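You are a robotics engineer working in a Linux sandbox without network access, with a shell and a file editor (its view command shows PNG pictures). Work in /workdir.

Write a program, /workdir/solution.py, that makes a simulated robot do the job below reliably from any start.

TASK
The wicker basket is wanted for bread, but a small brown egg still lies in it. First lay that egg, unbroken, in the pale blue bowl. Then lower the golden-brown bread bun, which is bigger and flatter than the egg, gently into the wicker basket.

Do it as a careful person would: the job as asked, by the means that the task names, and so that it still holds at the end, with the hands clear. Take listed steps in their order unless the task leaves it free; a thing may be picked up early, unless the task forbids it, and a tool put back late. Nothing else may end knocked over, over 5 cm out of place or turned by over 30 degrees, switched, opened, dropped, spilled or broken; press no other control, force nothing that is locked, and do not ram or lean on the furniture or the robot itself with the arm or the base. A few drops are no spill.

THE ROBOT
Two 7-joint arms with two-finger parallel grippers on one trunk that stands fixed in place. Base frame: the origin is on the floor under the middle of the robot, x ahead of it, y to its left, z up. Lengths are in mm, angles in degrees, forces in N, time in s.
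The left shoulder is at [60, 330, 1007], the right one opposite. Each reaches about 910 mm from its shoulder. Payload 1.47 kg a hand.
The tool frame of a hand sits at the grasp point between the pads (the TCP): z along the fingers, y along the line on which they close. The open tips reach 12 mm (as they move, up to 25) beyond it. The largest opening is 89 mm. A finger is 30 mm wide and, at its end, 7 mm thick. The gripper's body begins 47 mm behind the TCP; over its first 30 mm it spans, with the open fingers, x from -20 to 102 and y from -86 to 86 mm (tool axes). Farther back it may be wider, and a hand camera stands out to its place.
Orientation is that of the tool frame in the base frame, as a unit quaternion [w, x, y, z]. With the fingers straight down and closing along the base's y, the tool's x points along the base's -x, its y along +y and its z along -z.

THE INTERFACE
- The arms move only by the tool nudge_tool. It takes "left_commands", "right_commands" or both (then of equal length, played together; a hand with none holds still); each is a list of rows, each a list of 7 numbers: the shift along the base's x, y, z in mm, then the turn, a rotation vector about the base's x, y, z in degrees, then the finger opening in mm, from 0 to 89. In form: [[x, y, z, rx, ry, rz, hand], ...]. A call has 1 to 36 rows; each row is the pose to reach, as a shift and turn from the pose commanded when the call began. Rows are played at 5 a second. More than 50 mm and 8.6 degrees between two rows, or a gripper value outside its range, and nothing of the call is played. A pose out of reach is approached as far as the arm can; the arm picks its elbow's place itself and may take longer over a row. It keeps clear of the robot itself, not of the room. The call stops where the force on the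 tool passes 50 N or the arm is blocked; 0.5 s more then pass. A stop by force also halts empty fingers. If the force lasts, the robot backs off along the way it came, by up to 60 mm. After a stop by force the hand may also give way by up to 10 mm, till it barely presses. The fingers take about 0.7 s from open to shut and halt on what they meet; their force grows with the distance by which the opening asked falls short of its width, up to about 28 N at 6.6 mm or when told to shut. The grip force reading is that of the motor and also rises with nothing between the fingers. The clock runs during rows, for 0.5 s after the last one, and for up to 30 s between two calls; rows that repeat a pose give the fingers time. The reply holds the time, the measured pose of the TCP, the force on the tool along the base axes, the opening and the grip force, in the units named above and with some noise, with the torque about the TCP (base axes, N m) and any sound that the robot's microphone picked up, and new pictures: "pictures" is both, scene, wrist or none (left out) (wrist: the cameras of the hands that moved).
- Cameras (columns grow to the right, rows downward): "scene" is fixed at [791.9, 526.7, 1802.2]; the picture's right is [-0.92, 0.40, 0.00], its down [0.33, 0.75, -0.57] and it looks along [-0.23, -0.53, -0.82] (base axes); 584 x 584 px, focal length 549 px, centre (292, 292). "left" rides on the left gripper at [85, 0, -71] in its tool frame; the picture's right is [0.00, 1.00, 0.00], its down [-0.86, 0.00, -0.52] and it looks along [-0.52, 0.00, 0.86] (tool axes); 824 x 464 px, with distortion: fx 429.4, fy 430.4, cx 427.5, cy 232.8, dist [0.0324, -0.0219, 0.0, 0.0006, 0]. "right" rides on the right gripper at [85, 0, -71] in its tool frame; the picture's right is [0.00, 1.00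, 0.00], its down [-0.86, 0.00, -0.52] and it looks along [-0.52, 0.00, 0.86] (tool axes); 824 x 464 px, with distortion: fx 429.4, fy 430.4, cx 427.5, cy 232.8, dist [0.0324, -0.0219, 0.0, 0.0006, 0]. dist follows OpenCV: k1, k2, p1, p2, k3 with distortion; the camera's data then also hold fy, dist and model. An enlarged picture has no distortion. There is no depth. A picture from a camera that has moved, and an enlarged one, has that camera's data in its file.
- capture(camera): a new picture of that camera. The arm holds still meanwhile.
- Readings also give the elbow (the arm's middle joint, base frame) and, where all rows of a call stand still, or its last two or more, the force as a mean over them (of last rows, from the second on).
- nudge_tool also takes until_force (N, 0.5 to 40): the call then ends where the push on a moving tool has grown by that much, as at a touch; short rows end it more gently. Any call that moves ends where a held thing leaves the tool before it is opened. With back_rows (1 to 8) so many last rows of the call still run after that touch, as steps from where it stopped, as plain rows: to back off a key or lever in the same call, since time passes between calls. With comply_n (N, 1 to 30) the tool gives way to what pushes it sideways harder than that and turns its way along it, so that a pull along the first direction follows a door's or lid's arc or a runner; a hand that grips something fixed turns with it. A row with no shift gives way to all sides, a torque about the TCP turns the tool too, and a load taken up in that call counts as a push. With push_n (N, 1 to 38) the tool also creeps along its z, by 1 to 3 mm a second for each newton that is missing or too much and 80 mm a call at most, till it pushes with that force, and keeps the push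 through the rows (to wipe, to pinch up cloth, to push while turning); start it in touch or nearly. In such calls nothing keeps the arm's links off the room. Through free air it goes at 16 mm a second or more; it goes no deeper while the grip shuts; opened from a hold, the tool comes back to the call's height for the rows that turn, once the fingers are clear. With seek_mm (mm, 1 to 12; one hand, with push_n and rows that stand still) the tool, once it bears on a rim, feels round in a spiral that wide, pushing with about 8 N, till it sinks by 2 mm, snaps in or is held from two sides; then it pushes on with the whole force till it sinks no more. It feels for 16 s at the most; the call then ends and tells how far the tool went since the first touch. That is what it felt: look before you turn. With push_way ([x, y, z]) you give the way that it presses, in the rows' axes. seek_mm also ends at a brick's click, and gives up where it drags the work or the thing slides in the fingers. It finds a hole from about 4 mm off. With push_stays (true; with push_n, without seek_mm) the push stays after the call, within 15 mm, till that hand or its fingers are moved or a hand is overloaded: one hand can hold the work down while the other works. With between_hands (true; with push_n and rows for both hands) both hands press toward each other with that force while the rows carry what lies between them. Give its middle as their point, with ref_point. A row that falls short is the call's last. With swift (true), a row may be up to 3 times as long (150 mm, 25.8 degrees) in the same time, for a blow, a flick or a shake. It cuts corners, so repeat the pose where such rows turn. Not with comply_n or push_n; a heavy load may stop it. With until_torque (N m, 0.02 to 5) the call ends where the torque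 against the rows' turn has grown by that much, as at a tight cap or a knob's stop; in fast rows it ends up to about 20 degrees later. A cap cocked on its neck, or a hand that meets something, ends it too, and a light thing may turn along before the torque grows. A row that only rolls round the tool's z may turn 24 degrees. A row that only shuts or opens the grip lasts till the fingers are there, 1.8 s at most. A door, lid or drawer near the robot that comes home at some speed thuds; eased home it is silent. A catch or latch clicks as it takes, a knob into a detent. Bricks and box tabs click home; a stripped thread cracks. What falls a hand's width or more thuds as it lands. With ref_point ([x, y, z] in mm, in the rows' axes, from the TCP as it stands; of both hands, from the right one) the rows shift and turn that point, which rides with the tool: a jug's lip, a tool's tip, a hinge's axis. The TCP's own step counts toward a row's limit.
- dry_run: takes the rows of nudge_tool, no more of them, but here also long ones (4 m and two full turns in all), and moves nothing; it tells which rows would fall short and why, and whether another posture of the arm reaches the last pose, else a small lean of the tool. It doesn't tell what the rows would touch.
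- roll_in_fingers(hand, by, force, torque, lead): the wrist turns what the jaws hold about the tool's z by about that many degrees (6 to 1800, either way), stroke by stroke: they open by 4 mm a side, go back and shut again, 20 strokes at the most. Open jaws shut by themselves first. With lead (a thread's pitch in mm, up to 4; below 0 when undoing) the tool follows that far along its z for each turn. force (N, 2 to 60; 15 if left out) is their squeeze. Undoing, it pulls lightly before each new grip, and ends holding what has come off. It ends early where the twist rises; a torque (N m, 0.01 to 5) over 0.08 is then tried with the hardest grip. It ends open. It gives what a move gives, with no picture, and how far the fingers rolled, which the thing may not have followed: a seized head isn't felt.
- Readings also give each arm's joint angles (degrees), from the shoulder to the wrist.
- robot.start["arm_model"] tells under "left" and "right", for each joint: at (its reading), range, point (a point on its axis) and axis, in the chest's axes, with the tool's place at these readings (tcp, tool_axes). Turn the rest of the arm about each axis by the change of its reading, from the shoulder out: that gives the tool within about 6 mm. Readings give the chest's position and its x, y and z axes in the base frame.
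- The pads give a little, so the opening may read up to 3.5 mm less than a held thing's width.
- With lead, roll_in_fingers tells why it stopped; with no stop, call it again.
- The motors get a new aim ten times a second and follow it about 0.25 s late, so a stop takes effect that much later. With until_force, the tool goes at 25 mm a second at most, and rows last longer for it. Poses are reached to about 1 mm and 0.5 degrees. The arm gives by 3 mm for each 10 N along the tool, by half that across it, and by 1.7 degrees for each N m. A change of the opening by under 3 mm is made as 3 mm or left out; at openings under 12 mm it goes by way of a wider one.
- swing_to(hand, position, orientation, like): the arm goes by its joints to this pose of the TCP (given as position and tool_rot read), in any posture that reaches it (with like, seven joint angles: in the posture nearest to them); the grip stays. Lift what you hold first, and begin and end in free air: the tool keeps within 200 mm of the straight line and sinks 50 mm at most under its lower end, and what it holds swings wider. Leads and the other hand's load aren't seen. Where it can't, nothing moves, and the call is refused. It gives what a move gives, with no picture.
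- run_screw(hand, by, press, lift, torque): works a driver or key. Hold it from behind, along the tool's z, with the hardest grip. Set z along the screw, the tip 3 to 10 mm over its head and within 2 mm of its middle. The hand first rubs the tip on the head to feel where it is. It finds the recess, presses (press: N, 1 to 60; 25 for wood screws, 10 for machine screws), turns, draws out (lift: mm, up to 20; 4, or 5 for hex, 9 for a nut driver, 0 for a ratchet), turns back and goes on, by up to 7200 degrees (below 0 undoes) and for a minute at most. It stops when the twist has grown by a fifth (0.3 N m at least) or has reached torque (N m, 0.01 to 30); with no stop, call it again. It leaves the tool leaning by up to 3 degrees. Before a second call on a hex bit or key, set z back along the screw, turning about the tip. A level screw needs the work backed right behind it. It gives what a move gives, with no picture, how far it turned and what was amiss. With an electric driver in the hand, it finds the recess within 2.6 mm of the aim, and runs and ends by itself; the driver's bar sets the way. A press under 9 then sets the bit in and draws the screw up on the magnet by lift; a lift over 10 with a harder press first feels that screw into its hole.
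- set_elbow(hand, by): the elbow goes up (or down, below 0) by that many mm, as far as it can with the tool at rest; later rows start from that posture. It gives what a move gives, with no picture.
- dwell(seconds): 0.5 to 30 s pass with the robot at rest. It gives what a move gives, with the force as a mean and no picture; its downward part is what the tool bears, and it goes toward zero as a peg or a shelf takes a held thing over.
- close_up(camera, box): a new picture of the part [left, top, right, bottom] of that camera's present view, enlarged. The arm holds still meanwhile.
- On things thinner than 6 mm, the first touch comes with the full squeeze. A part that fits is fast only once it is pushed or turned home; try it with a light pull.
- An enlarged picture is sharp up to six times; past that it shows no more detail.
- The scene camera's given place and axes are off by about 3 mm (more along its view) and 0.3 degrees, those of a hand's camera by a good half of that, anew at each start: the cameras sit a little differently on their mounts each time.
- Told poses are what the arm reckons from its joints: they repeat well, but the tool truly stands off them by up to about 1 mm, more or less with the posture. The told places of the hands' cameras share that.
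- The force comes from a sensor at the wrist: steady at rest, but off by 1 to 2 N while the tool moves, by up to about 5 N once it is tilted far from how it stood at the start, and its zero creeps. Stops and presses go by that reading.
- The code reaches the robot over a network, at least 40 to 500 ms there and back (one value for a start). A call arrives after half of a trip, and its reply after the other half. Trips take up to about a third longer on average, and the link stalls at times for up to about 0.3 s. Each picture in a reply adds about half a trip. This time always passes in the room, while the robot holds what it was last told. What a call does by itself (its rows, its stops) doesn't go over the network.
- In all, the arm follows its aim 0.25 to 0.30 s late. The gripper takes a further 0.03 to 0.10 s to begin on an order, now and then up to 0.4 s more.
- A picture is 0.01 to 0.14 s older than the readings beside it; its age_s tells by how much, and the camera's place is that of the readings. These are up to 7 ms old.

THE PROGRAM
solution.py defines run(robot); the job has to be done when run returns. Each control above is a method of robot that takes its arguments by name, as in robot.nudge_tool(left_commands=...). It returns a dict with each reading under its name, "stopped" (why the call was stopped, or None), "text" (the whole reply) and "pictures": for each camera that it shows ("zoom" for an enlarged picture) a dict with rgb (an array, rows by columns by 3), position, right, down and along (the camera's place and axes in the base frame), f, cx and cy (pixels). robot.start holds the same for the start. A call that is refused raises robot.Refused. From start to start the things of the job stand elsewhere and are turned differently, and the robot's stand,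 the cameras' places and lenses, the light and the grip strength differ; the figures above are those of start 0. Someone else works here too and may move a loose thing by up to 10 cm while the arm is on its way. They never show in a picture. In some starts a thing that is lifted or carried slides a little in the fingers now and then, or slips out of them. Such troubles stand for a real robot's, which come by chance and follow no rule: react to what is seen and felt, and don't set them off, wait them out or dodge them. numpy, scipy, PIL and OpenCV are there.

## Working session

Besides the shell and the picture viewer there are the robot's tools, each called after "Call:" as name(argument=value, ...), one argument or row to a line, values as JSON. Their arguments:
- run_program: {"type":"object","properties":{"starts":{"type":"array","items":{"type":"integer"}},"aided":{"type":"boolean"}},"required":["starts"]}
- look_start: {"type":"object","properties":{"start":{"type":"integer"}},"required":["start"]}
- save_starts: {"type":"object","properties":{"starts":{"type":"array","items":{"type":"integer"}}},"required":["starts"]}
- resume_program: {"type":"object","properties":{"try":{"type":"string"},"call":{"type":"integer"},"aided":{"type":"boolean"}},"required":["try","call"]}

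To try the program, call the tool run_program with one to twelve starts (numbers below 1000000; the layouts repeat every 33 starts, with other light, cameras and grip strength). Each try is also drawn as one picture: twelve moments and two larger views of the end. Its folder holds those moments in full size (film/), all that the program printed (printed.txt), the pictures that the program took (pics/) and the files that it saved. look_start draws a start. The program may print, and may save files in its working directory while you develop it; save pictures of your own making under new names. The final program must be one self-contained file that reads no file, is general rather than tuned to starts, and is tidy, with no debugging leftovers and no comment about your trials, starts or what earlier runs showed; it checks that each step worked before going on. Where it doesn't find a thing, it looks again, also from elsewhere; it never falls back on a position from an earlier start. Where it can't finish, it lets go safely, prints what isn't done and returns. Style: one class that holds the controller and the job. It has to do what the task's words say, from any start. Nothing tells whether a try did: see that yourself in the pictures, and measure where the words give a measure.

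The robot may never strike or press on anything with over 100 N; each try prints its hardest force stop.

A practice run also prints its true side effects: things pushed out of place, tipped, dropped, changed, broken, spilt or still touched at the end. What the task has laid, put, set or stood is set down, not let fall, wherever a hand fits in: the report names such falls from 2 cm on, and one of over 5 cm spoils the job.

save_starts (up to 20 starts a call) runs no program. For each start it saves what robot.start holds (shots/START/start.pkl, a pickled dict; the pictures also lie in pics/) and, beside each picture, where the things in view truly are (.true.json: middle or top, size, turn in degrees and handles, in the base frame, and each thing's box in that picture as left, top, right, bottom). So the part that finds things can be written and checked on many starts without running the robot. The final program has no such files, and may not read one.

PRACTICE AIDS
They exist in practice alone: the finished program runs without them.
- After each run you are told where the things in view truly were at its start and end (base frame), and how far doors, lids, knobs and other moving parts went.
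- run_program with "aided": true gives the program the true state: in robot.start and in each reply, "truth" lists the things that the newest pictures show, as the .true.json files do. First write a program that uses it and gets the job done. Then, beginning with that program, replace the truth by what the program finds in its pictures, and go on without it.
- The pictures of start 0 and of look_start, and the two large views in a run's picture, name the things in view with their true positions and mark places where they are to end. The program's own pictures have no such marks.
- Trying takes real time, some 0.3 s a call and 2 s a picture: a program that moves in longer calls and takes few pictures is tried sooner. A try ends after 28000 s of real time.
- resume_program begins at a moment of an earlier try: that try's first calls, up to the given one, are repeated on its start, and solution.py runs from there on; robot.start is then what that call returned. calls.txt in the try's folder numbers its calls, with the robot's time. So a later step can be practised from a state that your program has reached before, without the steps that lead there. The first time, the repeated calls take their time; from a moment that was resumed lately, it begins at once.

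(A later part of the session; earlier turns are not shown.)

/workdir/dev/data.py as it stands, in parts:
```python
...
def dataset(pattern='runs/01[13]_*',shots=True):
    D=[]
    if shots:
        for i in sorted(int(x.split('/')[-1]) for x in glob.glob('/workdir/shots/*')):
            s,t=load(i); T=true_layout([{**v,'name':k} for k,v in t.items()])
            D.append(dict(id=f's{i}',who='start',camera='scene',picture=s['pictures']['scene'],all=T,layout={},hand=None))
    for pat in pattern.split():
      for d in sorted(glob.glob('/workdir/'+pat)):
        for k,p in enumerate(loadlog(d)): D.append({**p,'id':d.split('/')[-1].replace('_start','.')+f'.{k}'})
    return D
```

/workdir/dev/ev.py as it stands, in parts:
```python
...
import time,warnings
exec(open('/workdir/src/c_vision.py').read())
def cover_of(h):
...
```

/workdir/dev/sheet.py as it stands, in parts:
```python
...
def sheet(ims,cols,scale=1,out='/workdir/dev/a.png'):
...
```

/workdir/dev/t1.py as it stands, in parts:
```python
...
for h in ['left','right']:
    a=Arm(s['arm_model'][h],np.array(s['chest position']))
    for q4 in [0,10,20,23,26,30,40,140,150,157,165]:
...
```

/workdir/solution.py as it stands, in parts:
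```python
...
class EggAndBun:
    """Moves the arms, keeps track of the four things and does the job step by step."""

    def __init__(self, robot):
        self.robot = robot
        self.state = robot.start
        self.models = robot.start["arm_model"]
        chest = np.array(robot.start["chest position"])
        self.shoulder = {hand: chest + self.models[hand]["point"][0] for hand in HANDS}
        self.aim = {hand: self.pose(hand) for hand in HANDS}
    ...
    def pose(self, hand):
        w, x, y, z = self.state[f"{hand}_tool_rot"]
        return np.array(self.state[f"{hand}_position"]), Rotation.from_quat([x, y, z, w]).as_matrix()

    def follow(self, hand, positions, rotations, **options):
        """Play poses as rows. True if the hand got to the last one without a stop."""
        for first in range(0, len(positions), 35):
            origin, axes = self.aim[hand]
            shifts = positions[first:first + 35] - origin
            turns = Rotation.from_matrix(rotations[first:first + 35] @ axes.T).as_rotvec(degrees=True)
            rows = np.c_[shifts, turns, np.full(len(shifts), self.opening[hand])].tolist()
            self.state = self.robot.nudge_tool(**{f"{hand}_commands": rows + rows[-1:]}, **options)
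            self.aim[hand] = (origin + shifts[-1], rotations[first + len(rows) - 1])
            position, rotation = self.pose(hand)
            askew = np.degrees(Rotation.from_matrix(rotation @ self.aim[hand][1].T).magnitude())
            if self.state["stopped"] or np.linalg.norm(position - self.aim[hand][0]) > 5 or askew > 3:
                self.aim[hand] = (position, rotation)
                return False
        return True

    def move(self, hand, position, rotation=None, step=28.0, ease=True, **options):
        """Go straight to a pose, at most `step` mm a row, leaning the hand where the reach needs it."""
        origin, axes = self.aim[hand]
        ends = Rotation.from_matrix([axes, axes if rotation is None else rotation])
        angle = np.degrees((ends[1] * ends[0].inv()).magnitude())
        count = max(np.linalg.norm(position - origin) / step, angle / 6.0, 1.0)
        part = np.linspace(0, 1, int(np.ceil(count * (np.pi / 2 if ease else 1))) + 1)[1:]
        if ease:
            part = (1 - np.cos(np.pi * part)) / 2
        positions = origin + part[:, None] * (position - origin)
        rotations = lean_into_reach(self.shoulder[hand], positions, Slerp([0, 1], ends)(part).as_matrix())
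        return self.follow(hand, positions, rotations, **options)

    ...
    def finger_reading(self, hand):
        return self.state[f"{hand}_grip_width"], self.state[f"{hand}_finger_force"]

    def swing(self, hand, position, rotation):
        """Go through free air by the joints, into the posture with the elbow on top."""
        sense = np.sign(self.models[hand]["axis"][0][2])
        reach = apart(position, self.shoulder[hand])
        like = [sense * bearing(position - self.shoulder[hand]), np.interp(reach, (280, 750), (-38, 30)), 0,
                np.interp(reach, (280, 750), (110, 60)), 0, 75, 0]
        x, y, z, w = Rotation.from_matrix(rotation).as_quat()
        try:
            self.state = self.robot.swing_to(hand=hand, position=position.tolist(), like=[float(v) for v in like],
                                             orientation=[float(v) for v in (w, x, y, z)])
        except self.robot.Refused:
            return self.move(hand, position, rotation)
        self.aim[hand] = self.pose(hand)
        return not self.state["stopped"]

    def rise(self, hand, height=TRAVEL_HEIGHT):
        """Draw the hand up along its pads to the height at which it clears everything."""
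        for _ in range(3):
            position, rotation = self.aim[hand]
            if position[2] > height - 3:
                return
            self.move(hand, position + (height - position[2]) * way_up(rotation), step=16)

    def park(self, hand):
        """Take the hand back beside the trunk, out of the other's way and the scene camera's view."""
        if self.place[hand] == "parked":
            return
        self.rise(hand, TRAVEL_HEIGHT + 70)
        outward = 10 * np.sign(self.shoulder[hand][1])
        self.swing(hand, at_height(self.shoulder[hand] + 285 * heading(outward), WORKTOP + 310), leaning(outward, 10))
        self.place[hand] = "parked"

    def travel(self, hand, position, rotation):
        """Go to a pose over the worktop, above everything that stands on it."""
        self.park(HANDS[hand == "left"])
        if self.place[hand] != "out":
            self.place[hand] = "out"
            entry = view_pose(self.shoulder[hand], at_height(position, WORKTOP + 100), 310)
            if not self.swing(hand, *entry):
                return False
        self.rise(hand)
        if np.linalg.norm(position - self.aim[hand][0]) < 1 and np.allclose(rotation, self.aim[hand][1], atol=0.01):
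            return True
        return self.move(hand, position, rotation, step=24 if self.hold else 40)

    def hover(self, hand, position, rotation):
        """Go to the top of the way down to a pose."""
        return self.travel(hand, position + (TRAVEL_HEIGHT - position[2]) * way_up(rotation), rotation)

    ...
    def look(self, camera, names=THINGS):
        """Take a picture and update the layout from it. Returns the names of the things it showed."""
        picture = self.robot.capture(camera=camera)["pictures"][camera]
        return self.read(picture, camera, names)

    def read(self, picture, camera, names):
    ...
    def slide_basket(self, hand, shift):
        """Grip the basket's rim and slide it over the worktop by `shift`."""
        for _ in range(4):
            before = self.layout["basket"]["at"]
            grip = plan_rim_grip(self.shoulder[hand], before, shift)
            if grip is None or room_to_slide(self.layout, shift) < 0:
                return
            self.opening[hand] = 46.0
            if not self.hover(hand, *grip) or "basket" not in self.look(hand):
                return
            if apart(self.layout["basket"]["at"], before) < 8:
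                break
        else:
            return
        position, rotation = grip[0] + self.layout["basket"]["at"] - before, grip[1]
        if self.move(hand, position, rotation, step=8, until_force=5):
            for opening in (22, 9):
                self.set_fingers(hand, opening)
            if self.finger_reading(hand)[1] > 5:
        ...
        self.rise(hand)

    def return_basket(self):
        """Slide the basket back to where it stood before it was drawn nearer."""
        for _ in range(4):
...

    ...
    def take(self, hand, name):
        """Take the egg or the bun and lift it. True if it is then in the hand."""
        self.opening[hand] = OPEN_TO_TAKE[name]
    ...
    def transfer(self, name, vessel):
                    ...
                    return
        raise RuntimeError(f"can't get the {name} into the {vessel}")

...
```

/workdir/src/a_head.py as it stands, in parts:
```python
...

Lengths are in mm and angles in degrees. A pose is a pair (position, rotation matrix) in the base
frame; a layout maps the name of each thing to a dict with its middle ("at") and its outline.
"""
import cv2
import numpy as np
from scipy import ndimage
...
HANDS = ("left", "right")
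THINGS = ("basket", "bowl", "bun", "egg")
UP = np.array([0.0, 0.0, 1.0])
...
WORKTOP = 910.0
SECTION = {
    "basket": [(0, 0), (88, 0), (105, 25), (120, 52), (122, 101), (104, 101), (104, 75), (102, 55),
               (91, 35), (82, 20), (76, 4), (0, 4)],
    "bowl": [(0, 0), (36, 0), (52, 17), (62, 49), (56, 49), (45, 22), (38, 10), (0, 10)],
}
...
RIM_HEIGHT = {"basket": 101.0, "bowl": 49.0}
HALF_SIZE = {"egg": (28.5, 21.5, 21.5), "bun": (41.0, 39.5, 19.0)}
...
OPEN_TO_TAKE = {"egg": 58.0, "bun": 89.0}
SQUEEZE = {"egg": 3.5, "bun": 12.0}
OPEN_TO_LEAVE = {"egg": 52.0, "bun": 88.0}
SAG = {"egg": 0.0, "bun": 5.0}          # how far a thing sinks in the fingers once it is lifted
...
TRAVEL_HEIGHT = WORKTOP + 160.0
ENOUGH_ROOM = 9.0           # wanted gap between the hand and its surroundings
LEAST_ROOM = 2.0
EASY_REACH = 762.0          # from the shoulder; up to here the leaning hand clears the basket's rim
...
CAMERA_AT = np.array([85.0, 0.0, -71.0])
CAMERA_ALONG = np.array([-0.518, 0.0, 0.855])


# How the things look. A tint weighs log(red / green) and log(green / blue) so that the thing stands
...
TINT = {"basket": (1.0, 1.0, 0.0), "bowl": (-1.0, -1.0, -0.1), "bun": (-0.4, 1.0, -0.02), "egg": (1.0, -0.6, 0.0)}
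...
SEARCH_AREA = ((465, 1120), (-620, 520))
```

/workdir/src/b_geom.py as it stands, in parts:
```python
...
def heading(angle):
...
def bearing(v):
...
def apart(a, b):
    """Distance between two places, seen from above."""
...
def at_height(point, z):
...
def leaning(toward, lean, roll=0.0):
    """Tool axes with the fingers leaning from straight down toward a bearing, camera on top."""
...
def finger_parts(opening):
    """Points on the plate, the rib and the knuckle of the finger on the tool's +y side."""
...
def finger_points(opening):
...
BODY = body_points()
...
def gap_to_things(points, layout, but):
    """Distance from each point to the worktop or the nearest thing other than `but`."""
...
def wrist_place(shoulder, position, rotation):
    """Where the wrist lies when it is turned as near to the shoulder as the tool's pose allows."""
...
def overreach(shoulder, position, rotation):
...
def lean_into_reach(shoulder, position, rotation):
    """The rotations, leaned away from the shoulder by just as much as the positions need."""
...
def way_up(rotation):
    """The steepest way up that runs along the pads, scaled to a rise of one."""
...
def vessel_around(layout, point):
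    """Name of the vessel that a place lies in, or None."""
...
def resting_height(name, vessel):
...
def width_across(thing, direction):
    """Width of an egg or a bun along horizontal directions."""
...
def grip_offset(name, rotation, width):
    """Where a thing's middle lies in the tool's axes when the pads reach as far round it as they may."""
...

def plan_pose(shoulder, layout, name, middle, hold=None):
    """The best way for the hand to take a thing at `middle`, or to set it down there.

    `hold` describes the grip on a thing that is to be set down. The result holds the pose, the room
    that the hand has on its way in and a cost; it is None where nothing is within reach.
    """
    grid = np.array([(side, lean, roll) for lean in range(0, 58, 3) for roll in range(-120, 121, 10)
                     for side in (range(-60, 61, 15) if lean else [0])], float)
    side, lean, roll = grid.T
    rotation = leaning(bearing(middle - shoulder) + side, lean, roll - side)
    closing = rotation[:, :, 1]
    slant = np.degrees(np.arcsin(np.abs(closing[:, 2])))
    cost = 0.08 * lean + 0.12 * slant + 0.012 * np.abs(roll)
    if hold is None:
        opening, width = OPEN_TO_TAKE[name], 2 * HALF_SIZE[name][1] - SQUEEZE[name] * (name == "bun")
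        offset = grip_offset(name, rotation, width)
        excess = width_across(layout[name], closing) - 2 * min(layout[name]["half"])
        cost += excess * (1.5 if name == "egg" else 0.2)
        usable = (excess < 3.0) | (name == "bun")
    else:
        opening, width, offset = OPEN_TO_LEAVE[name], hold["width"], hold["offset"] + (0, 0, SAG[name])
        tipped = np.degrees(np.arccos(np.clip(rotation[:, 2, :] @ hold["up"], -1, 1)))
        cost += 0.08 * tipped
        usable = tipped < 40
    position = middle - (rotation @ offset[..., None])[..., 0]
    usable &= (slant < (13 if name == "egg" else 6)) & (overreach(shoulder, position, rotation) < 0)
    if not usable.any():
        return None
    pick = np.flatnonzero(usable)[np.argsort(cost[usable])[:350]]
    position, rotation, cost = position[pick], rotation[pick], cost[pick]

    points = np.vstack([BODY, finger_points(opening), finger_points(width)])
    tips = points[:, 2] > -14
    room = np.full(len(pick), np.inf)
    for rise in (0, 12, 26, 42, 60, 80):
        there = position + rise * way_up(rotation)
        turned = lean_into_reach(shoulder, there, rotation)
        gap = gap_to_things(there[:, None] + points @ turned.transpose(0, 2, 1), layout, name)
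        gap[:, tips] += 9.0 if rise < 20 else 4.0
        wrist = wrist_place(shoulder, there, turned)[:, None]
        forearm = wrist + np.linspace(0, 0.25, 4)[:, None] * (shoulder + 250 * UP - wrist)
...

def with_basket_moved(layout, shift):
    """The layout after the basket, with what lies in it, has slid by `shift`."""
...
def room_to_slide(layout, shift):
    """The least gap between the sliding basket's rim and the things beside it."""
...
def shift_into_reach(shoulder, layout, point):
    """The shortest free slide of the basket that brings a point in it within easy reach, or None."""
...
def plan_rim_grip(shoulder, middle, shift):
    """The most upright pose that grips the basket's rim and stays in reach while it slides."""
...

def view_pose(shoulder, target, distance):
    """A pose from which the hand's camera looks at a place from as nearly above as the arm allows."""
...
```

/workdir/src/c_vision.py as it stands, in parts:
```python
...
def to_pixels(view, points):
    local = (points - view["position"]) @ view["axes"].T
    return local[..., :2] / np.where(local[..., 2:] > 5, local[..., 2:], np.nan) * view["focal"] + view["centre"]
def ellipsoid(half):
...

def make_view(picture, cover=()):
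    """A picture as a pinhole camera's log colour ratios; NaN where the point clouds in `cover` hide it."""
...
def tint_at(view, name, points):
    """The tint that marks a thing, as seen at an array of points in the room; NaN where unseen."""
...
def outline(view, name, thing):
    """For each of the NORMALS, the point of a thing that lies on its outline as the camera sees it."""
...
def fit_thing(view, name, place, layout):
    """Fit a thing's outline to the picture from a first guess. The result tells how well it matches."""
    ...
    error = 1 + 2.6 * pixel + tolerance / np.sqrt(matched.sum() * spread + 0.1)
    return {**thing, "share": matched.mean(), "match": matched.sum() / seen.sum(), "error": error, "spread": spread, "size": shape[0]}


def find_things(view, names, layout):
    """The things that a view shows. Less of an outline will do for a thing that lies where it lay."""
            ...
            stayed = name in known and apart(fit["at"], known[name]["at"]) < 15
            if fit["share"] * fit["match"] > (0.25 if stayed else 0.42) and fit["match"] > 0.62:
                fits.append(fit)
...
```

```bash
cd /workdir; cp -r src src_aided; cat > src/d_job.py <<'E'


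# ---------------------------------------------------------------------------------------------
# The controller and the job
# ---------------------------------------------------------------------------------------------

class EggAndBun:
    """Moves the arms, keeps track of the four things and does the job step by step."""

    def __init__(self, robot):
        self.robot = robot
        self.state = robot.start
        self.models = robot.start["arm_model"]
        chest = np.array(robot.start["chest position"])
        self.shoulder = {hand: chest + self.models[hand]["point"][0] for hand in HANDS}
        self.aim = {hand: self.pose(hand) for hand in HANDS}
        self.opening = {hand: 89.0 for hand in HANDS}
        self.station = {hand: "start" for hand in HANDS}
        self.layout = {}
        self.hold = None
        self.basket_moved = np.zeros(3)
        self.done = set()

    # ----- moving -----

    def pose(self, hand):
        w, x, y, z = self.state[f"{hand}_tool_rot"]
        return np.array(self.state[f"{hand}_position"]), Rotation.from_quat([x, y, z, w]).as_matrix()

    def follow(self, hand, positions, rotations, **options):
        """Play poses as rows. True if the hand got to the last one without a stop."""
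        for first in range(0, len(positions), 35):
            origin, axes = self.aim[hand]
            shifts = positions[first:first + 35] - origin
            turns = Rotation.from_matrix(rotations[first:first + 35] @ axes.T).as_rotvec(degrees=True)
            rows = np.c_[shifts, turns, np.full(len(shifts), self.opening[hand])].tolist()
            self.state = self.robot.nudge_tool(**{f"{hand}_commands": rows + rows[-1:]}, **options)
            self.aim[hand] = (origin + shifts[-1], rotations[first + len(rows) - 1])
            position, rotation = self.pose(hand)
            askew = np.degrees(Rotation.from_matrix(rotation @ self.aim[hand][1].T).magnitude())
            if self.state["stopped"] or np.linalg.norm(position - self.aim[hand][0]) > 5 or askew > 3:
                self.aim[hand] = (position, rotation)
                return False
        return True

    def move(self, hand, position, rotation=None, step=28.0, ease=True, **options):
        """Go straight to a pose, at most `step` mm a row, leaning the hand where the reach needs it."""
        origin, axes = self.aim[hand]
        ends = Rotation.from_matrix([axes, axes if rotation is None else rotation])
        angle = np.degrees((ends[1] * ends[0].inv()).magnitude())
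        count = max(np.linalg.norm(position - origin) / step, angle / 6.0, 1.0)
        part = np.linspace(0, 1, int(np.ceil(count * (np.pi / 2 if ease else 1))) + 1)[1:]
        if ease:
            part = (1 - np.cos(np.pi * part)) / 2
        positions = origin + part[:, None] * (position - origin)
        rotations = lean_into_reach(self.shoulder[hand], positions, Slerp([0, 1], ends)(part).as_matrix())
        return self.follow(hand, positions, rotations, **options)

    def set_fingers(self, hand, opening):
        self.opening[hand] = float(np.clip(opening, 0, 89))
        position, rotation = self.aim[hand]
        for _ in range(2):
            if self.follow(hand, np.array([position] * 2), np.array([rotation] * 2)):
                break

    def finger_reading(self, hand):
        return self.state[f"{hand}_grip_width"], self.state[f"{hand}_finger_force"]

    def swing(self, hand, position, rotation):
        """Go through free air by the joints, into the posture with the elbow on top."""
        sense = np.sign(self.models[hand]["axis"][0][2])
        reach = apart(position, self.shoulder[hand])
        like = [sense * bearing(position - self.shoulder[hand]), np.interp(reach, (280, 750), (-38, 30)), 0,
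                np.interp(reach, (280, 750), (110, 60)), 0, 75, 0]
        x, y, z, w = Rotation.from_matrix(rotation).as_quat()
        try:
            self.state = self.robot.swing_to(hand=hand, position=position.tolist(), like=[float(v) for v in like],
                                             orientation=[float(v) for v in (w, x, y, z)])
        except self.robot.Refused:
            return self.move(hand, position, rotation)
        self.aim[hand] = self.pose(hand)
        return not self.state["stopped"]

    def rise(self, hand, height=TRAVEL_HEIGHT):
        """Draw the hand up along its pads to the height at which it clears everything."""
        for _ in range(3):
            position, rotation = self.aim[hand]
            if position[2] > height - 3:
                return
            self.move(hand, position + (height - position[2]) * way_up(rotation), step=16)

    def park(self, hand):
        """Take the hand back beside the trunk, out of the other's way and the scene camera's view."""
        if self.station[hand] == "parked":
            return
        self.rise(hand, TRAVEL_HEIGHT + 70)
        outward = 10 * np.sign(self.shoulder[hand][1])
        self.swing(hand, at_height(self.shoulder[hand] + 285 * heading(outward), WORKTOP + 310), leaning(outward, 10))
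        self.station[hand] = "parked"

    def withdraw(self):
        """Park the hand that is out over the worktop."""
        for hand in HANDS:
            if self.station[hand] == "out":
                self.park(hand)

    def travel(self, hand, position, rotation):
        """Go to a pose over the worktop, above everything that stands on it."""
        self.park(HANDS[hand == "left"])
        if self.station[hand] != "out":
            self.station[hand] = "out"
            if not self.swing(hand, *view_pose(self.shoulder[hand], at_height(position, WORKTOP + 100), NEAR_VIEW)):
                return False
        self.rise(hand)
        if np.linalg.norm(position - self.aim[hand][0]) < 1 and np.allclose(rotation, self.aim[hand][1], atol=0.01):
            return True
        return self.move(hand, position, rotation, step=24 if self.hold else 40)

    def hover(self, hand, position, rotation):
        """Go to the top of the way down to a pose."""
        return self.travel(hand, position + (TRAVEL_HEIGHT - position[2]) * way_up(rotation), rotation)

    # ----- looking -----

    def view(self, camera, hold=None):
        picture = self.robot.capture(camera=camera)["pictures"][camera]
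        if camera == "scene":
            return make_view(picture)
        return make_view(picture, hand_cover(*self.pose(camera), self.finger_reading(camera)[0], hold))

    def look(self, camera):
        """Take a picture and update the layout from it. Returns the names of the things it showed.

        A rough sighting replaces a better one only if it shows that the thing has been moved.
        """
        names = [name for name in THINGS if not (self.hold and self.hold["name"] == name)]
        found = find_things(self.view(camera, self.hold), names, self.layout)
        for name, new in found.items():
            old = self.layout.get(name)
            if not old or new["error"] < max(old["error"], 5.0) or apart(new["at"], old["at"]) > 3 * new["error"]:
                self.layout[name] = new
        return set(found)

    def inspect(self, hand, name, place, distance=NEAR_VIEW):
        """Look for a thing from above a place, and follow it until it is in the middle of the view."""
        for _ in range(3):
            target = view_target(self.layout, place)
            self.travel(hand, *view_pose(self.shoulder[hand], target, distance))
            if name not in self.look(hand):
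                return False
            place = self.layout[name]["at"]
            if distance == NEAR_VIEW and apart(view_target(self.layout, place), target) < 45:
                break
            distance = NEAR_VIEW
        return True

    def places_to_search(self, name):
        """Places at which to look for a thing, the likeliest first, each with a viewing distance."""
        if name in self.layout:
            yield self.layout[name]["at"], NEAR_VIEW
        if not self.hold:
            self.withdraw()
        if name in self.look("scene"):
            yield self.layout[name]["at"], NEAR_VIEW
        for vessel in SECTION:
            if name not in SECTION and vessel in self.layout:
                yield self.layout[vessel]["at"], NEAR_VIEW
        last_seen = self.layout[name]["at"] if name in self.layout else np.mean(SEARCH_AREA, axis=1)
        for place in sorted(SWEEP, key=lambda place: apart(place, last_seen)):
            yield at_height(place, WORKTOP), FAR_VIEW

    def locate(self, name, hand=None):
        """Find a thing and see it from above, with the given hand's camera if that gets there."""
        for place, distance in self.places_to_search(name):
            reaches = hand is not None and apart(place, self.shoulder[hand]) < VIEW_REACH
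            if not reaches and self.hold:
                continue
            if self.inspect(hand if reaches else self.nearer_hand(place), name, place, distance):
                return
        raise RuntimeError(f"can't find the {name}")

    def nearer_hand(self, point):
        return min(HANDS, key=lambda hand: apart(point, self.shoulder[hand]))

    def lies_in(self, name, vessel):
        return vessel_around(self.layout, self.layout[name]["at"]) == vessel

    def holding(self, hand):
        """Check that the thing is still between the fingers: the egg by feel, the soft bun by sight."""
        if self.hold:
            if self.hold["name"] == "egg":
                width, force = self.finger_reading(hand)
                held = force > 4 and width > self.opening[hand] + 0.3
            else:
                held = bun_in_fingers(self.view(hand), *self.pose(hand), self.hold, self.layout["bun"]["ground"])
            if not held:
                print(f"The {self.hold['name']} is not in the hand any more.")
                self.hold = None
        return self.hold is not None

    # ----- the basket -----

    def slide_basket(self, hand, shift):
        """Grip the basket's rim and slide it over the worktop by `shift`."""
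        before = self.layout["basket"]["at"]
        grip = plan_rim_grip(self.shoulder[hand], before, shift)
        self.opening[hand] = 46.0
        if grip is None or not self.hover(hand, *grip):
            return
        if "basket" not in self.look(hand) or apart(self.layout["basket"]["at"], before) > MOVED:
            return
        if room_to_slide(self.layout, shift) > 0 and self.move(hand, *grip, step=8, until_force=5):
            for opening in (22, 9):
                self.set_fingers(hand, opening)
            if self.finger_reading(hand)[1] > 5:
                start = self.pose(hand)[0]
                self.move(hand, self.aim[hand][0] + shift, step=6, until_force=14)
                self.layout = with_basket_moved(self.layout, (self.pose(hand)[0] - start) * (1, 1, 0))
            self.set_fingers(hand, 46)
        self.locate("basket", hand)
        self.basket_moved += self.layout["basket"]["at"] - before

    def return_basket(self):
        """Slide the basket back to where it stood before it was drawn nearer."""
        for _ in range(4):
            if np.linalg.norm(self.basket_moved) < 20:
                return
            hand = self.nearer_hand(self.layout["basket"]["at"] - self.basket_moved)
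            self.locate("basket", hand)
            share = next((k for k in (1, 0.8, 0.6, 0.4) if room_to_slide(self.layout, -k * self.basket_moved) > 0), 0)
            if share:
                self.slide_basket(hand, -share * self.basket_moved)

    # ----- taking and setting down -----

    def choose_hand(self, name, vessel):
        """The hand for a transfer and the slide of the basket that it needs first; each may be None."""
        options = []
        for hand in HANDS:
            shoulder = self.shoulder[hand]
            shifts = [None]
            point = self.layout[name if self.lies_in(name, "basket") else vessel]["at"]
            if vessel_around(self.layout, point) == "basket" and apart(point, shoulder) > EASY_REACH + 5:
                shift = shift_into_reach(shoulder, self.layout, point)
                if shift is not None and plan_rim_grip(shoulder, self.layout["basket"]["at"], shift):
                    shifts.append(shift)
            for shift in shifts:
                layout = self.layout if shift is None else with_basket_moved(self.layout, shift)
                take = plan_pose(shoulder, layout, name, layout[name]["at"])
                leave = take and plan_set_down(shoulder, layout, layout[vessel]["at"], take["hold"])
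                if leave:
                    cost = take["cost"] + leave["cost"] + 3 * max(ENOUGH_ROOM - min(take["room"], leave["room"]), 0)
                    cost += 0 if shift is None else 6 + 0.02 * np.linalg.norm(shift)
                    options.append((cost, hand, shift))
        return min(options, key=lambda option: option[0], default=(0, None, None))[1:]

    def approach(self, hand, plan, watched, stages):
        """Come down toward a planned pose, looking at the `watched` thing from each height in `stages`.

        Returns the position corrected by what was seen last, or None if the plan doesn't hold any more.
        """
        planned_for, position, rotation = dict(self.layout), plan["position"], plan["rotation"]
        if not self.hover(hand, position, rotation) or self.hold and not self.holding(hand):
            return None
        for height in (None, *stages):
            if height and not self.move(hand, position + height * way_up(rotation), rotation, step=10, until_force=5):
                return None
            if watched not in self.look(hand) or has_changed(planned_for, self.layout, position, watched):
                return None
            position = plan["position"] + (self.layout[watched]["at"] - planned_for[watched]["at"]) * (1, 1, 0)
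        return position

    def take(self, hand, name):
        """Take the egg or the bun and lift it. True if it is then in the hand."""
        plan = plan_pose(self.shoulder[hand], self.layout, name, self.layout[name]["at"])
        self.opening[hand] = plan["opening"]
        position, rotation = self.approach(hand, plan, name, stages=[45]), plan["rotation"]
        if position is None or not self.move(hand, position, rotation, step=6, until_force=4):
            return False
        width = plan["hold"]["width"]
        if name == "egg":
            for opening in np.arange(width + 6, 2 * HALF_SIZE[name][1] - 8, -SQUEEZE[name]):
                self.set_fingers(hand, opening)
                if self.finger_reading(hand)[1] > 10:
                    break
        else:
            for opening in (width + SQUEEZE[name], width):
                self.set_fingers(hand, opening)
        self.hold = plan["hold"]
        if not (self.holding(hand) and self.move(hand, self.aim[hand][0] + 15 * way_up(rotation), step=4)):
            self.let_go(hand, plan["opening"])
            return False
        self.rise(hand)
        return self.holding(hand)

    def lower_to_rest(self, hand, position, rotation):
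        """Lower what the hand holds onto its support, which it should meet at `position`.

        True if it has got there: the hard egg must be felt to touch, the soft bun may settle unfelt.
        """
        way, hard = way_up(rotation), self.hold["name"] == "egg"
        self.move(hand, position + 16 * way, rotation, step=6, until_force=4)
        for _ in range(2):
            if self.aim[hand][0][2] > position[2] + 25:
                return False
            if self.move(hand, position - (7 if hard else 3) * way, rotation, step=0.8, ease=False, until_force=2):
                return not hard
            if self.aim[hand][0][2] < position[2] + 3:
                break
        return self.aim[hand][0][2] < position[2] + 18

    def let_go(self, hand, opening):
        self.set_fingers(hand, opening)
        self.hold = None
        self.rise(hand)

    def set_down(self, hand, vessel):
        """Carry the held thing to a vessel and set it down in the middle, unless that fails or it is lost."""
        name = self.hold["name"]
        for attempt in range(4):
            if attempt:
                self.rise(hand)
                if not self.holding(hand):
                    return
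                self.locate(vessel, hand)
            plan = plan_set_down(self.shoulder[hand], self.layout, self.layout[vessel]["at"], self.hold)
            position = self.approach(hand, plan, vessel, stages=[45] if vessel == "bowl" else []) if plan else None
            if position is not None and self.lower_to_rest(hand, position, plan["rotation"]):
                self.let_go(hand, plan["opening"])
                self.layout[name] = {**self.layout[name], "at": self.layout[vessel]["at"], "error": np.inf}
                return

    def put_back(self):
        """Set down what a hand still holds: in the vessel that it came from, or else near where it lay."""
        if not self.hold:
            return
        hand, name = next(hand for hand in HANDS if self.station[hand] == "out"), self.hold["name"]
        self.rise(hand)
        if self.holding(hand) and self.hold["vessel"]:
            with suppress(RuntimeError):
                self.set_down(hand, self.hold["vessel"])
        for place in free_places(self.layout, name):
            if not self.holding(hand):
                return
            plan = plan_set_down(self.shoulder[hand], self.layout, place, self.hold)
            if plan and self.hover(hand, plan["position"], plan["rotation"]):
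                if self.lower_to_rest(hand, plan["position"], plan["rotation"]):
                    self.let_go(hand, plan["opening"])

    # ----- the job -----

    def transfer(self, name, vessel):
        """Bring a thing into a vessel and see it lie there, starting afresh after any mishap."""
        self.done.discard(name)
        hand = self.choose_hand(name, vessel)[0]
        for _ in range(12):
            if not self.lies_in(name, vessel):
                self.locate(vessel, hand)
            self.locate(name, hand)
            if self.lies_in(name, vessel):
                self.done.add(name)
                return
            hand, shift = self.choose_hand(name, vessel)
            if shift is not None:
                self.slide_basket(hand, shift)
            elif hand and self.take(hand, name):
                self.set_down(hand, vessel)
                self.put_back()
                if self.hold:
                    break
        raise RuntimeError(f"can't get the {name} into the {vessel}")

    def do_job(self):
        self.look("scene")
        for name in THINGS:
            if name not in self.layout:
                self.locate(name)
        for _ in range(2):
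            for name, vessel in STEPS:
                if name not in self.done:
                    self.transfer(name, vessel)
            self.return_basket()
            self.withdraw()
            self.look("scene")
            self.done = {name for name, vessel in STEPS if self.lies_in(name, vessel)}

    def run(self):
        try:
            self.do_job()
        except (RuntimeError, self.robot.Refused) as trouble:
            print(f"Stopping: {trouble}.")
            with suppress(self.robot.Refused):
                self.put_back()
                if not self.hold:
                    self.withdraw()
        for name, vessel in STEPS:
            print(f"Done: the {name} lies in the {vessel}." if name in self.done else
                  f"Not done: the {name} was not seen to lie in the {vessel}.")


def run(robot):
    EggAndBun(robot).run()
E
python - <<'E'
import re
p='/workdir/src/a_head.py'; s=open(p).read()
s=s.replace('import cv2\n','from contextlib import suppress\n\nimport cv2\n',1)
s=s.replace('UP = np','STEPS = (("egg", "bowl"), ("bun", "basket"))\nUP = np',1)
s=s.replace('''CAMERA_ALONG = np.array([-0.518, 0.0, 0.855])

''','''LINE_OF_SIGHT = np.array([-0.44, 0.0, 0.898])       # a little over the picture's middle, clear of the fingers
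NEAR_VIEW, FAR_VIEW, VIEW_REACH = 320.0, 450.0, 1050.0
SWEEP = [(x, y) for x in (620, 850) for y in (-400, -130, 130, 400)]
MOVED = 12.0                # a larger difference between two sightings calls for a new plan
''')
open(p,'w').write(s)
p='/workdir/src/b_geom.py'; s=open(p).read()
a=s.index('def plan_pose'); b=s.index('def with_basket_moved')
s=s[:a]+'''def plan_pose(shoulder, layout, name, middle, hold=None):
    """The best way for the hand to take a thing at `middle`, or to set it down there; None if there is none.

    `hold` describes the grip on a thing that is to be set down. The result holds the pose, the finger
    opening beside the thing, the grip, the room that the hand has on its way in and a cost.
    """
    grid = np.array([(side, lean, roll) for lean in range(0, 58, 3) for roll in range(-120, 121, 10)
                     for side in (range(-60, 61, 15) if lean else [0])], float)
    side, lean, roll = grid.T
    rotation = leaning(bearing(middle - shoulder) + side, lean, roll - side)
    closing = rotation[:, :, 1]
    slant = np.degrees(np.arcsin(np.abs(closing[:, 2])))
    cost = 0.08 * lean + 0.12 * slant + 0.012 * np.abs(roll)
    if hold is None:
        opening, width = OPEN_TO_TAKE[name], GRIP_WIDTH[name]
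        offset = grip_offset(name, rotation, width)
        excess = width_across(layout[name], closing) - 2 * min(layout[name]["half"])
        cost += excess * (1.5 if name == "egg" else 0.2)
        usable = (excess < 3.0) | (name == "bun")
    else:
        opening, width, offset = OPEN_TO_LEAVE[name], hold["width"], hold["offset"] + (0, 0, SAG[name])
        tipped = np.degrees(np.arccos(np.clip(rotation[:, 2, :] @ hold["up"], -1, 1)))
        cost += 0.08 * tipped
        usable = tipped < 40
    position = middle - (rotation @ offset[..., None])[..., 0]
    usable &= (slant < (13 if name == "egg" else 6)) & (overreach(shoulder, position, rotation) < 0)
    if not usable.any():
        return None
    pick = np.flatnonzero(usable)[np.argsort(cost[usable])[:350]]
    position, rotation, cost = position[pick], rotation[pick], cost[pick]

    points = np.vstack([BODY, finger_points(opening), finger_points(width)])
    tips = points[:, 2] > -14
    room = np.full(len(pick), np.inf)
    for rise in (0, 12, 26, 42, 60, 80):
        there = position + rise * way_up(rotation)
        turned = lean_into_reach(shoulder, there, rotation)
        gap = gap_to_things(there[:, None] + points @ turned.transpose(0, 2, 1), layout, name)
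        gap[:, tips] += 9.0 if rise < 20 else 4.0
        wrist = wrist_place(shoulder, there, turned)[:, None]
        forearm = wrist + np.linspace(0, 0.25, 4)[:, None] * (shoulder + 250 * UP - wrist)
        room = np.minimum(room, np.minimum(gap.min(1), gap_to_things(forearm, layout, name).min(1) - 65))
    cost = cost - np.minimum(room, 13.0) - 0.15 * np.minimum(room, 25.0)
    best = np.argmin(np.where(room < LEAST_ROOM, np.inf, cost))
    if room[best] < LEAST_ROOM:
        return None
    rotation = rotation[best]
    hold = hold or {"name": name, "width": width, "offset": grip_offset(name, rotation, width), "up": rotation[2],
                    "vessel": vessel_around(layout, middle)}
    return {"position": position[best], "rotation": rotation, "opening": opening, "hold": hold,
            "room": room[best], "cost": cost[best]}


def plan_set_down(shoulder, layout, place, hold):
    middle = at_height(place, resting_height(hold["name"], vessel_around(layout, place)))
    return plan_pose(shoulder, layout, hold["name"], middle, hold)


def free_places(layout, name):
    """Places on the worktop with room for a thing, from the one where it lay outward."""
    places = [layout[name]["at"] + radius * heading(angle) for radius in (0, 40, 100, 200)
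              for angle in range(0, 360 if radius else 1, 60)]
    return [place for place in places if not vessel_around(layout, place) and place[0] > SEARCH_AREA[0][0] + 80
            and gap_to_things(at_height(place, WORKTOP + 50), layout, name) > HALF_SIZE[name][0] + 5]


'''+s[b:]
a=s.index('def view_pose')
s=s[:a]+'''def view_target(layout, place):
    """What to aim the camera at to see a place: the whole basket if the place lies in it."""
    if vessel_around(layout, place) == "basket":
        return at_height(layout["basket"]["at"], WORKTOP + RIM_HEIGHT["basket"])
    return place


def view_pose(shoulder, target, distance):
    """A pose from which the hand's camera looks at a place from as nearly above as the arm allows."""
    for lean in range(26, 70, 2):
        rotation = leaning(bearing(target - shoulder), lean)
        position = target - rotation @ (distance * LINE_OF_SIGHT + CAMERA_AT)
        position[2] = max(position[2], TRAVEL_HEIGHT)
        if overreach(shoulder, position, rotation) < -3:
            break
    return position, rotation


def has_changed(before, after, place, watched):
    """Whether the things near a place now lie differently enough to call for a new plan."""
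    for name, thing in after.items():
        if min(apart(thing["at"], place), apart(before[name]["at"], place)) < 260:
            if apart(thing["at"], before[name]["at"]) > MOVED:
                return True
    return watched == "egg" and abs((after["egg"]["turn"] - before["egg"]["turn"] + 90) % 180 - 90) > 25
'''
open(p,'w').write(s)
p='/workdir/src/a_head.py'; s=open(p).read()
s=s.replace('SQUEEZE = {','GRIP_WIDTH = {"egg": 43.0, "bun": 68.0}\nSQUEEZE = {')
open(p,'w').write(s)
p='/workdir/src/c_vision.py'; s=open(p).read()
s=s.replace(''', "error": error, "spread": spread, "size": shape[0]}''',''', "error": error,
            "ground": np.nanmedian(outside[matched]), "size": shape[0]}''')
s=s.replace('''def make_view''','''def hand_cover(position, rotation, opening, hold):
    """Point clouds round the fingers and what they hold, which hide a part of the hand camera's view."""
    clouds = [part * (1, side, 1) for part in finger_parts(opening) for side in (1, -1)]
    if hold:
        name = hold["name"]
        clouds.append(hold["offset"] + (0, 0, SAG[name]) + ellipsoid(HALF_SIZE[name][0] + 4))
    return [position + cloud @ rotation.T for cloud in clouds]


def make_view''')
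s=s.replace('''            if fit["share"] * fit["match"] > (0.25 if stayed else 0.42) and fit["match"] > 0.62:''','''            if fit["share"] * fit["match"] > (0.2 if stayed else 0.42) and fit["match"] > (0.5 if stayed else 0.62):''')
s=s.rstrip('\n')+'''


def bun_in_fingers(view, position, rotation, hold, ground):
    """Whether the gap between the fingers shows the bun's tint rather than `ground`, that of the worktop."""
    tint = tint_at(view, "bun", position + (hold["offset"] + ellipsoid((25, 25, 10))) @ rotation.T)
    return np.mean(tint < ground + 0.09) < 0.25
'''
open(p,'w').write(s)
E
cat > dev/t4.py <<'E'
# replay logged pictures through find_things with the truth as prior (jittered)
from ev import *
rng=np.random.default_rng(0)
D=dataset(shots=False); bad=0
for e in D:
    h=e['hand']; hold=h[3] if h else None
    v=make_view(e['picture'],hand_cover(*h) if h else ())
    T=e['all']; prior={n:{**t,'at':t['at']+np.r_[rng.normal(0,3,2),0]} for n,t in T.items()}
    names=[n for n in THINGS if not(hold and hold['name']==n)]
    f=find_things(v,names,prior)
    w=e['who']; want=None
    if 'approach>look' in w:
        want=('bowl' if hold['name']=='egg' else 'basket') if hold else ('egg' if h[2]<70 else 'bun')
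    if 'slide_basket>look' in w: want='basket'
    if e['camera']=='scene': want='all'
    for n in names:
        if n in f and apart(f[n]['at'],T[n]['at'])>(20 if h is None else 12): print('FAR',e['id'],w[-30:],n,round(apart(f[n]['at'],T[n]['at'])),{k:round(float(f[n][k]),2) for k in('share','match','error')})
        if want in(n,'all') and n not in f: print('MISS',e['id'],w[-30:],n)
        elif want==n and f[n]['share']*f[n]['match']<.4: print('weak',e['id'],w[-30:],n,{k:round(float(f[n][k]),2) for k in('share','match','error')})
E
cd dev; python t4.py
```

```text
weak 011.0.24 ransfer>set_down>approach>look basket {'share': 0.29, 'match': 0.78, 'error': 5.72}
weak 011.7.9 transfer>slide_basket>look basket {'share': 0.39, 'match': 1.0, 'error': 6.87}
weak 011.7.12 transfer>slide_basket>look basket {'share': 0.38, 'match': 0.96, 'error': 6.97}
weak 011.7.15 transfer>slide_basket>look basket {'share': 0.22, 'match': 0.94, 'error': 12.96}
MISS 011.7.31 ransfer>set_down>approach>look basket
weak 011.7.35 eturn_basket>slide_basket>look basket {'share': 0.33, 'match': 1.0, 'error': 6.96}
weak 013.12.5 ransfer>set_down>approach>look bowl {'share': 0.29, 'match': 1.0, 'error': 5.93}
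MISS 013.14.16 ransfer>set_down>approach>look basket
weak 013.15.16 ransfer>set_down>approach>look basket {'share': 0.38, 'match': 0.93, 'error': 5.2}
weak 013.17.3 transfer>slide_basket>look basket {'share': 0.29, 'match': 1.0, 'error': 7.37}
weak 013.17.19 ransfer>set_down>approach>look basket {'share': 0.38, 'match': 0.82, 'error': 5.05}
MISS 013.17.23 eturn_basket>slide_basket>look basket
weak 013.18.16 ransfer>set_down>approach>look basket {'share': 0.39, 'match': 1.0, 'error': 5.04}
weak 013.19.3 transfer>slide_basket>look basket {'share': 0.22, 'match': 0.94, 'error': 12.83}
weak 013.19.13 transfer>slide_basket>look basket {'share': 0.25, 'match': 1.0, 'error': 12.05}
MISS 013.19.26 eturn_basket>slide_basket>look basket
weak 013.20.10 transfer>slide_basket>look basket {'share': 0.35, 'match': 1.0, 'error': 6.62}
weak 013.20.19 ransfer>set_down>approach>look basket {'share': 0.42, 'match': 0.94, 'error': 4.9}
weak 013.20.23 eturn_basket>slide_basket>look basket {'share': 0.25, 'match': 1.0, 'error': 12.02}
weak 013.28.3 transfer>slide_basket>look basket {'share': 0.32, 'match': 0.88, 'error': 6.88}
MISS 013.28.6 transfer>slide_basket>look basket
weak 013.28.26 eturn_basket>slide_basket>look basket {'share': 0.29, 'match': 1.0, 'error': 7.66}
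weak 013.3.16 ransfer>set_down>approach>look basket {'share': 0.39, 'match': 1.0, 'error': 5.08}
FAR 013.32.16 ransfer>set_down>approach>look basket 12 {'share': 0.29, 'match': 0.75, 'error': 5.97}
weak 013.32.16 ransfer>set_down>approach>look basket {'share': 0.29, 'match': 0.75, 'error': 5.97}
```

```bash
cd /workdir/dev; cat > v.py <<'E'
from ev import *
ids=sys.argv[2:]; n=sys.argv[1]; ims=[]
D={e['id']:e for e in dataset(pattern=' '.join({f"runs/{i.split('.')[0]}_start{i.split('.')[1]}" for i in ids}),shots=False)}
for i in ids:
    e=D[i]; h=e['hand']; v=make_view(e['picture'],hand_cover(*h) if h else ())
    T=e['all'] or e['layout']
    t=v['cues']@np.float32(TINT[n]); im=e['picture']['rgb'].copy(); im[~np.isfinite(t)]//=3
    for p in to_pixels(v,outline(v,n,T[n])):
        if np.isfinite(p[0]): cv2.circle(im,tuple(int(x) for x in p),3,(0,255,0),-1)
    f=fit_thing(v,n,T[n]['at'],T); print(i,f and {k:np.round(x,2) for k,x in f.items()})
    ims.append(im)
sheet(ims,3 if len(ims)>4 else 2,.64 if len(ims)>4 else .9)
E
python v.py basket 011.7.31 013.14.16 013.17.23 013.19.26 013.28.6 013.32.16
```

```text
011.7.31 {'at': array([757.29, -62.08, 960.5 ]), 'share': np.float64(0.35), 'match': np.float64(0.83), 'error': np.float64(5.28), 'ground': np.float32(0.05), 'size': np.float64(1.6)}
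013.14.16 {'at': array([ 710.26, -169.48,  960.5 ]), 'share': np.float64(0.24), 'match': np.float64(0.59), 'error': np.float64(5.88), 'ground': np.float32(-0.16), 'size': np.float64(0.66)}
013.17.23 {'at': array([773.46, -57.82, 960.5 ]), 'share': np.float64(0.21), 'match': np.float64(0.79), 'error': np.float64(12.06), 'ground': np.float32(0.16), 'size': np.float64(0.1)}
013.19.26 {'at': array([721.05, -42.51, 960.5 ]), 'share': np.float64(0.22), 'match': np.float64(0.89), 'error': np.float64(12.47), 'ground': np.float32(0.06), 'size': np.float64(0.05)}
013.28.6 {'at': array([749.03, -18.26, 960.5 ]), 'share': np.float64(0.22), 'match': np.float64(0.89), 'error': np.float64(12.33), 'ground': np.float32(0.04), 'size': np.float64(0.06)}
013.32.16 {'at': array([ 712.04, -197.14,  960.5 ]), 'share': np.float64(0.28), 'match': np.float64(0.71), 'error': np.float64(6.0), 'ground': np.float32(0.07), 'size': np.float64(0.81)}
```

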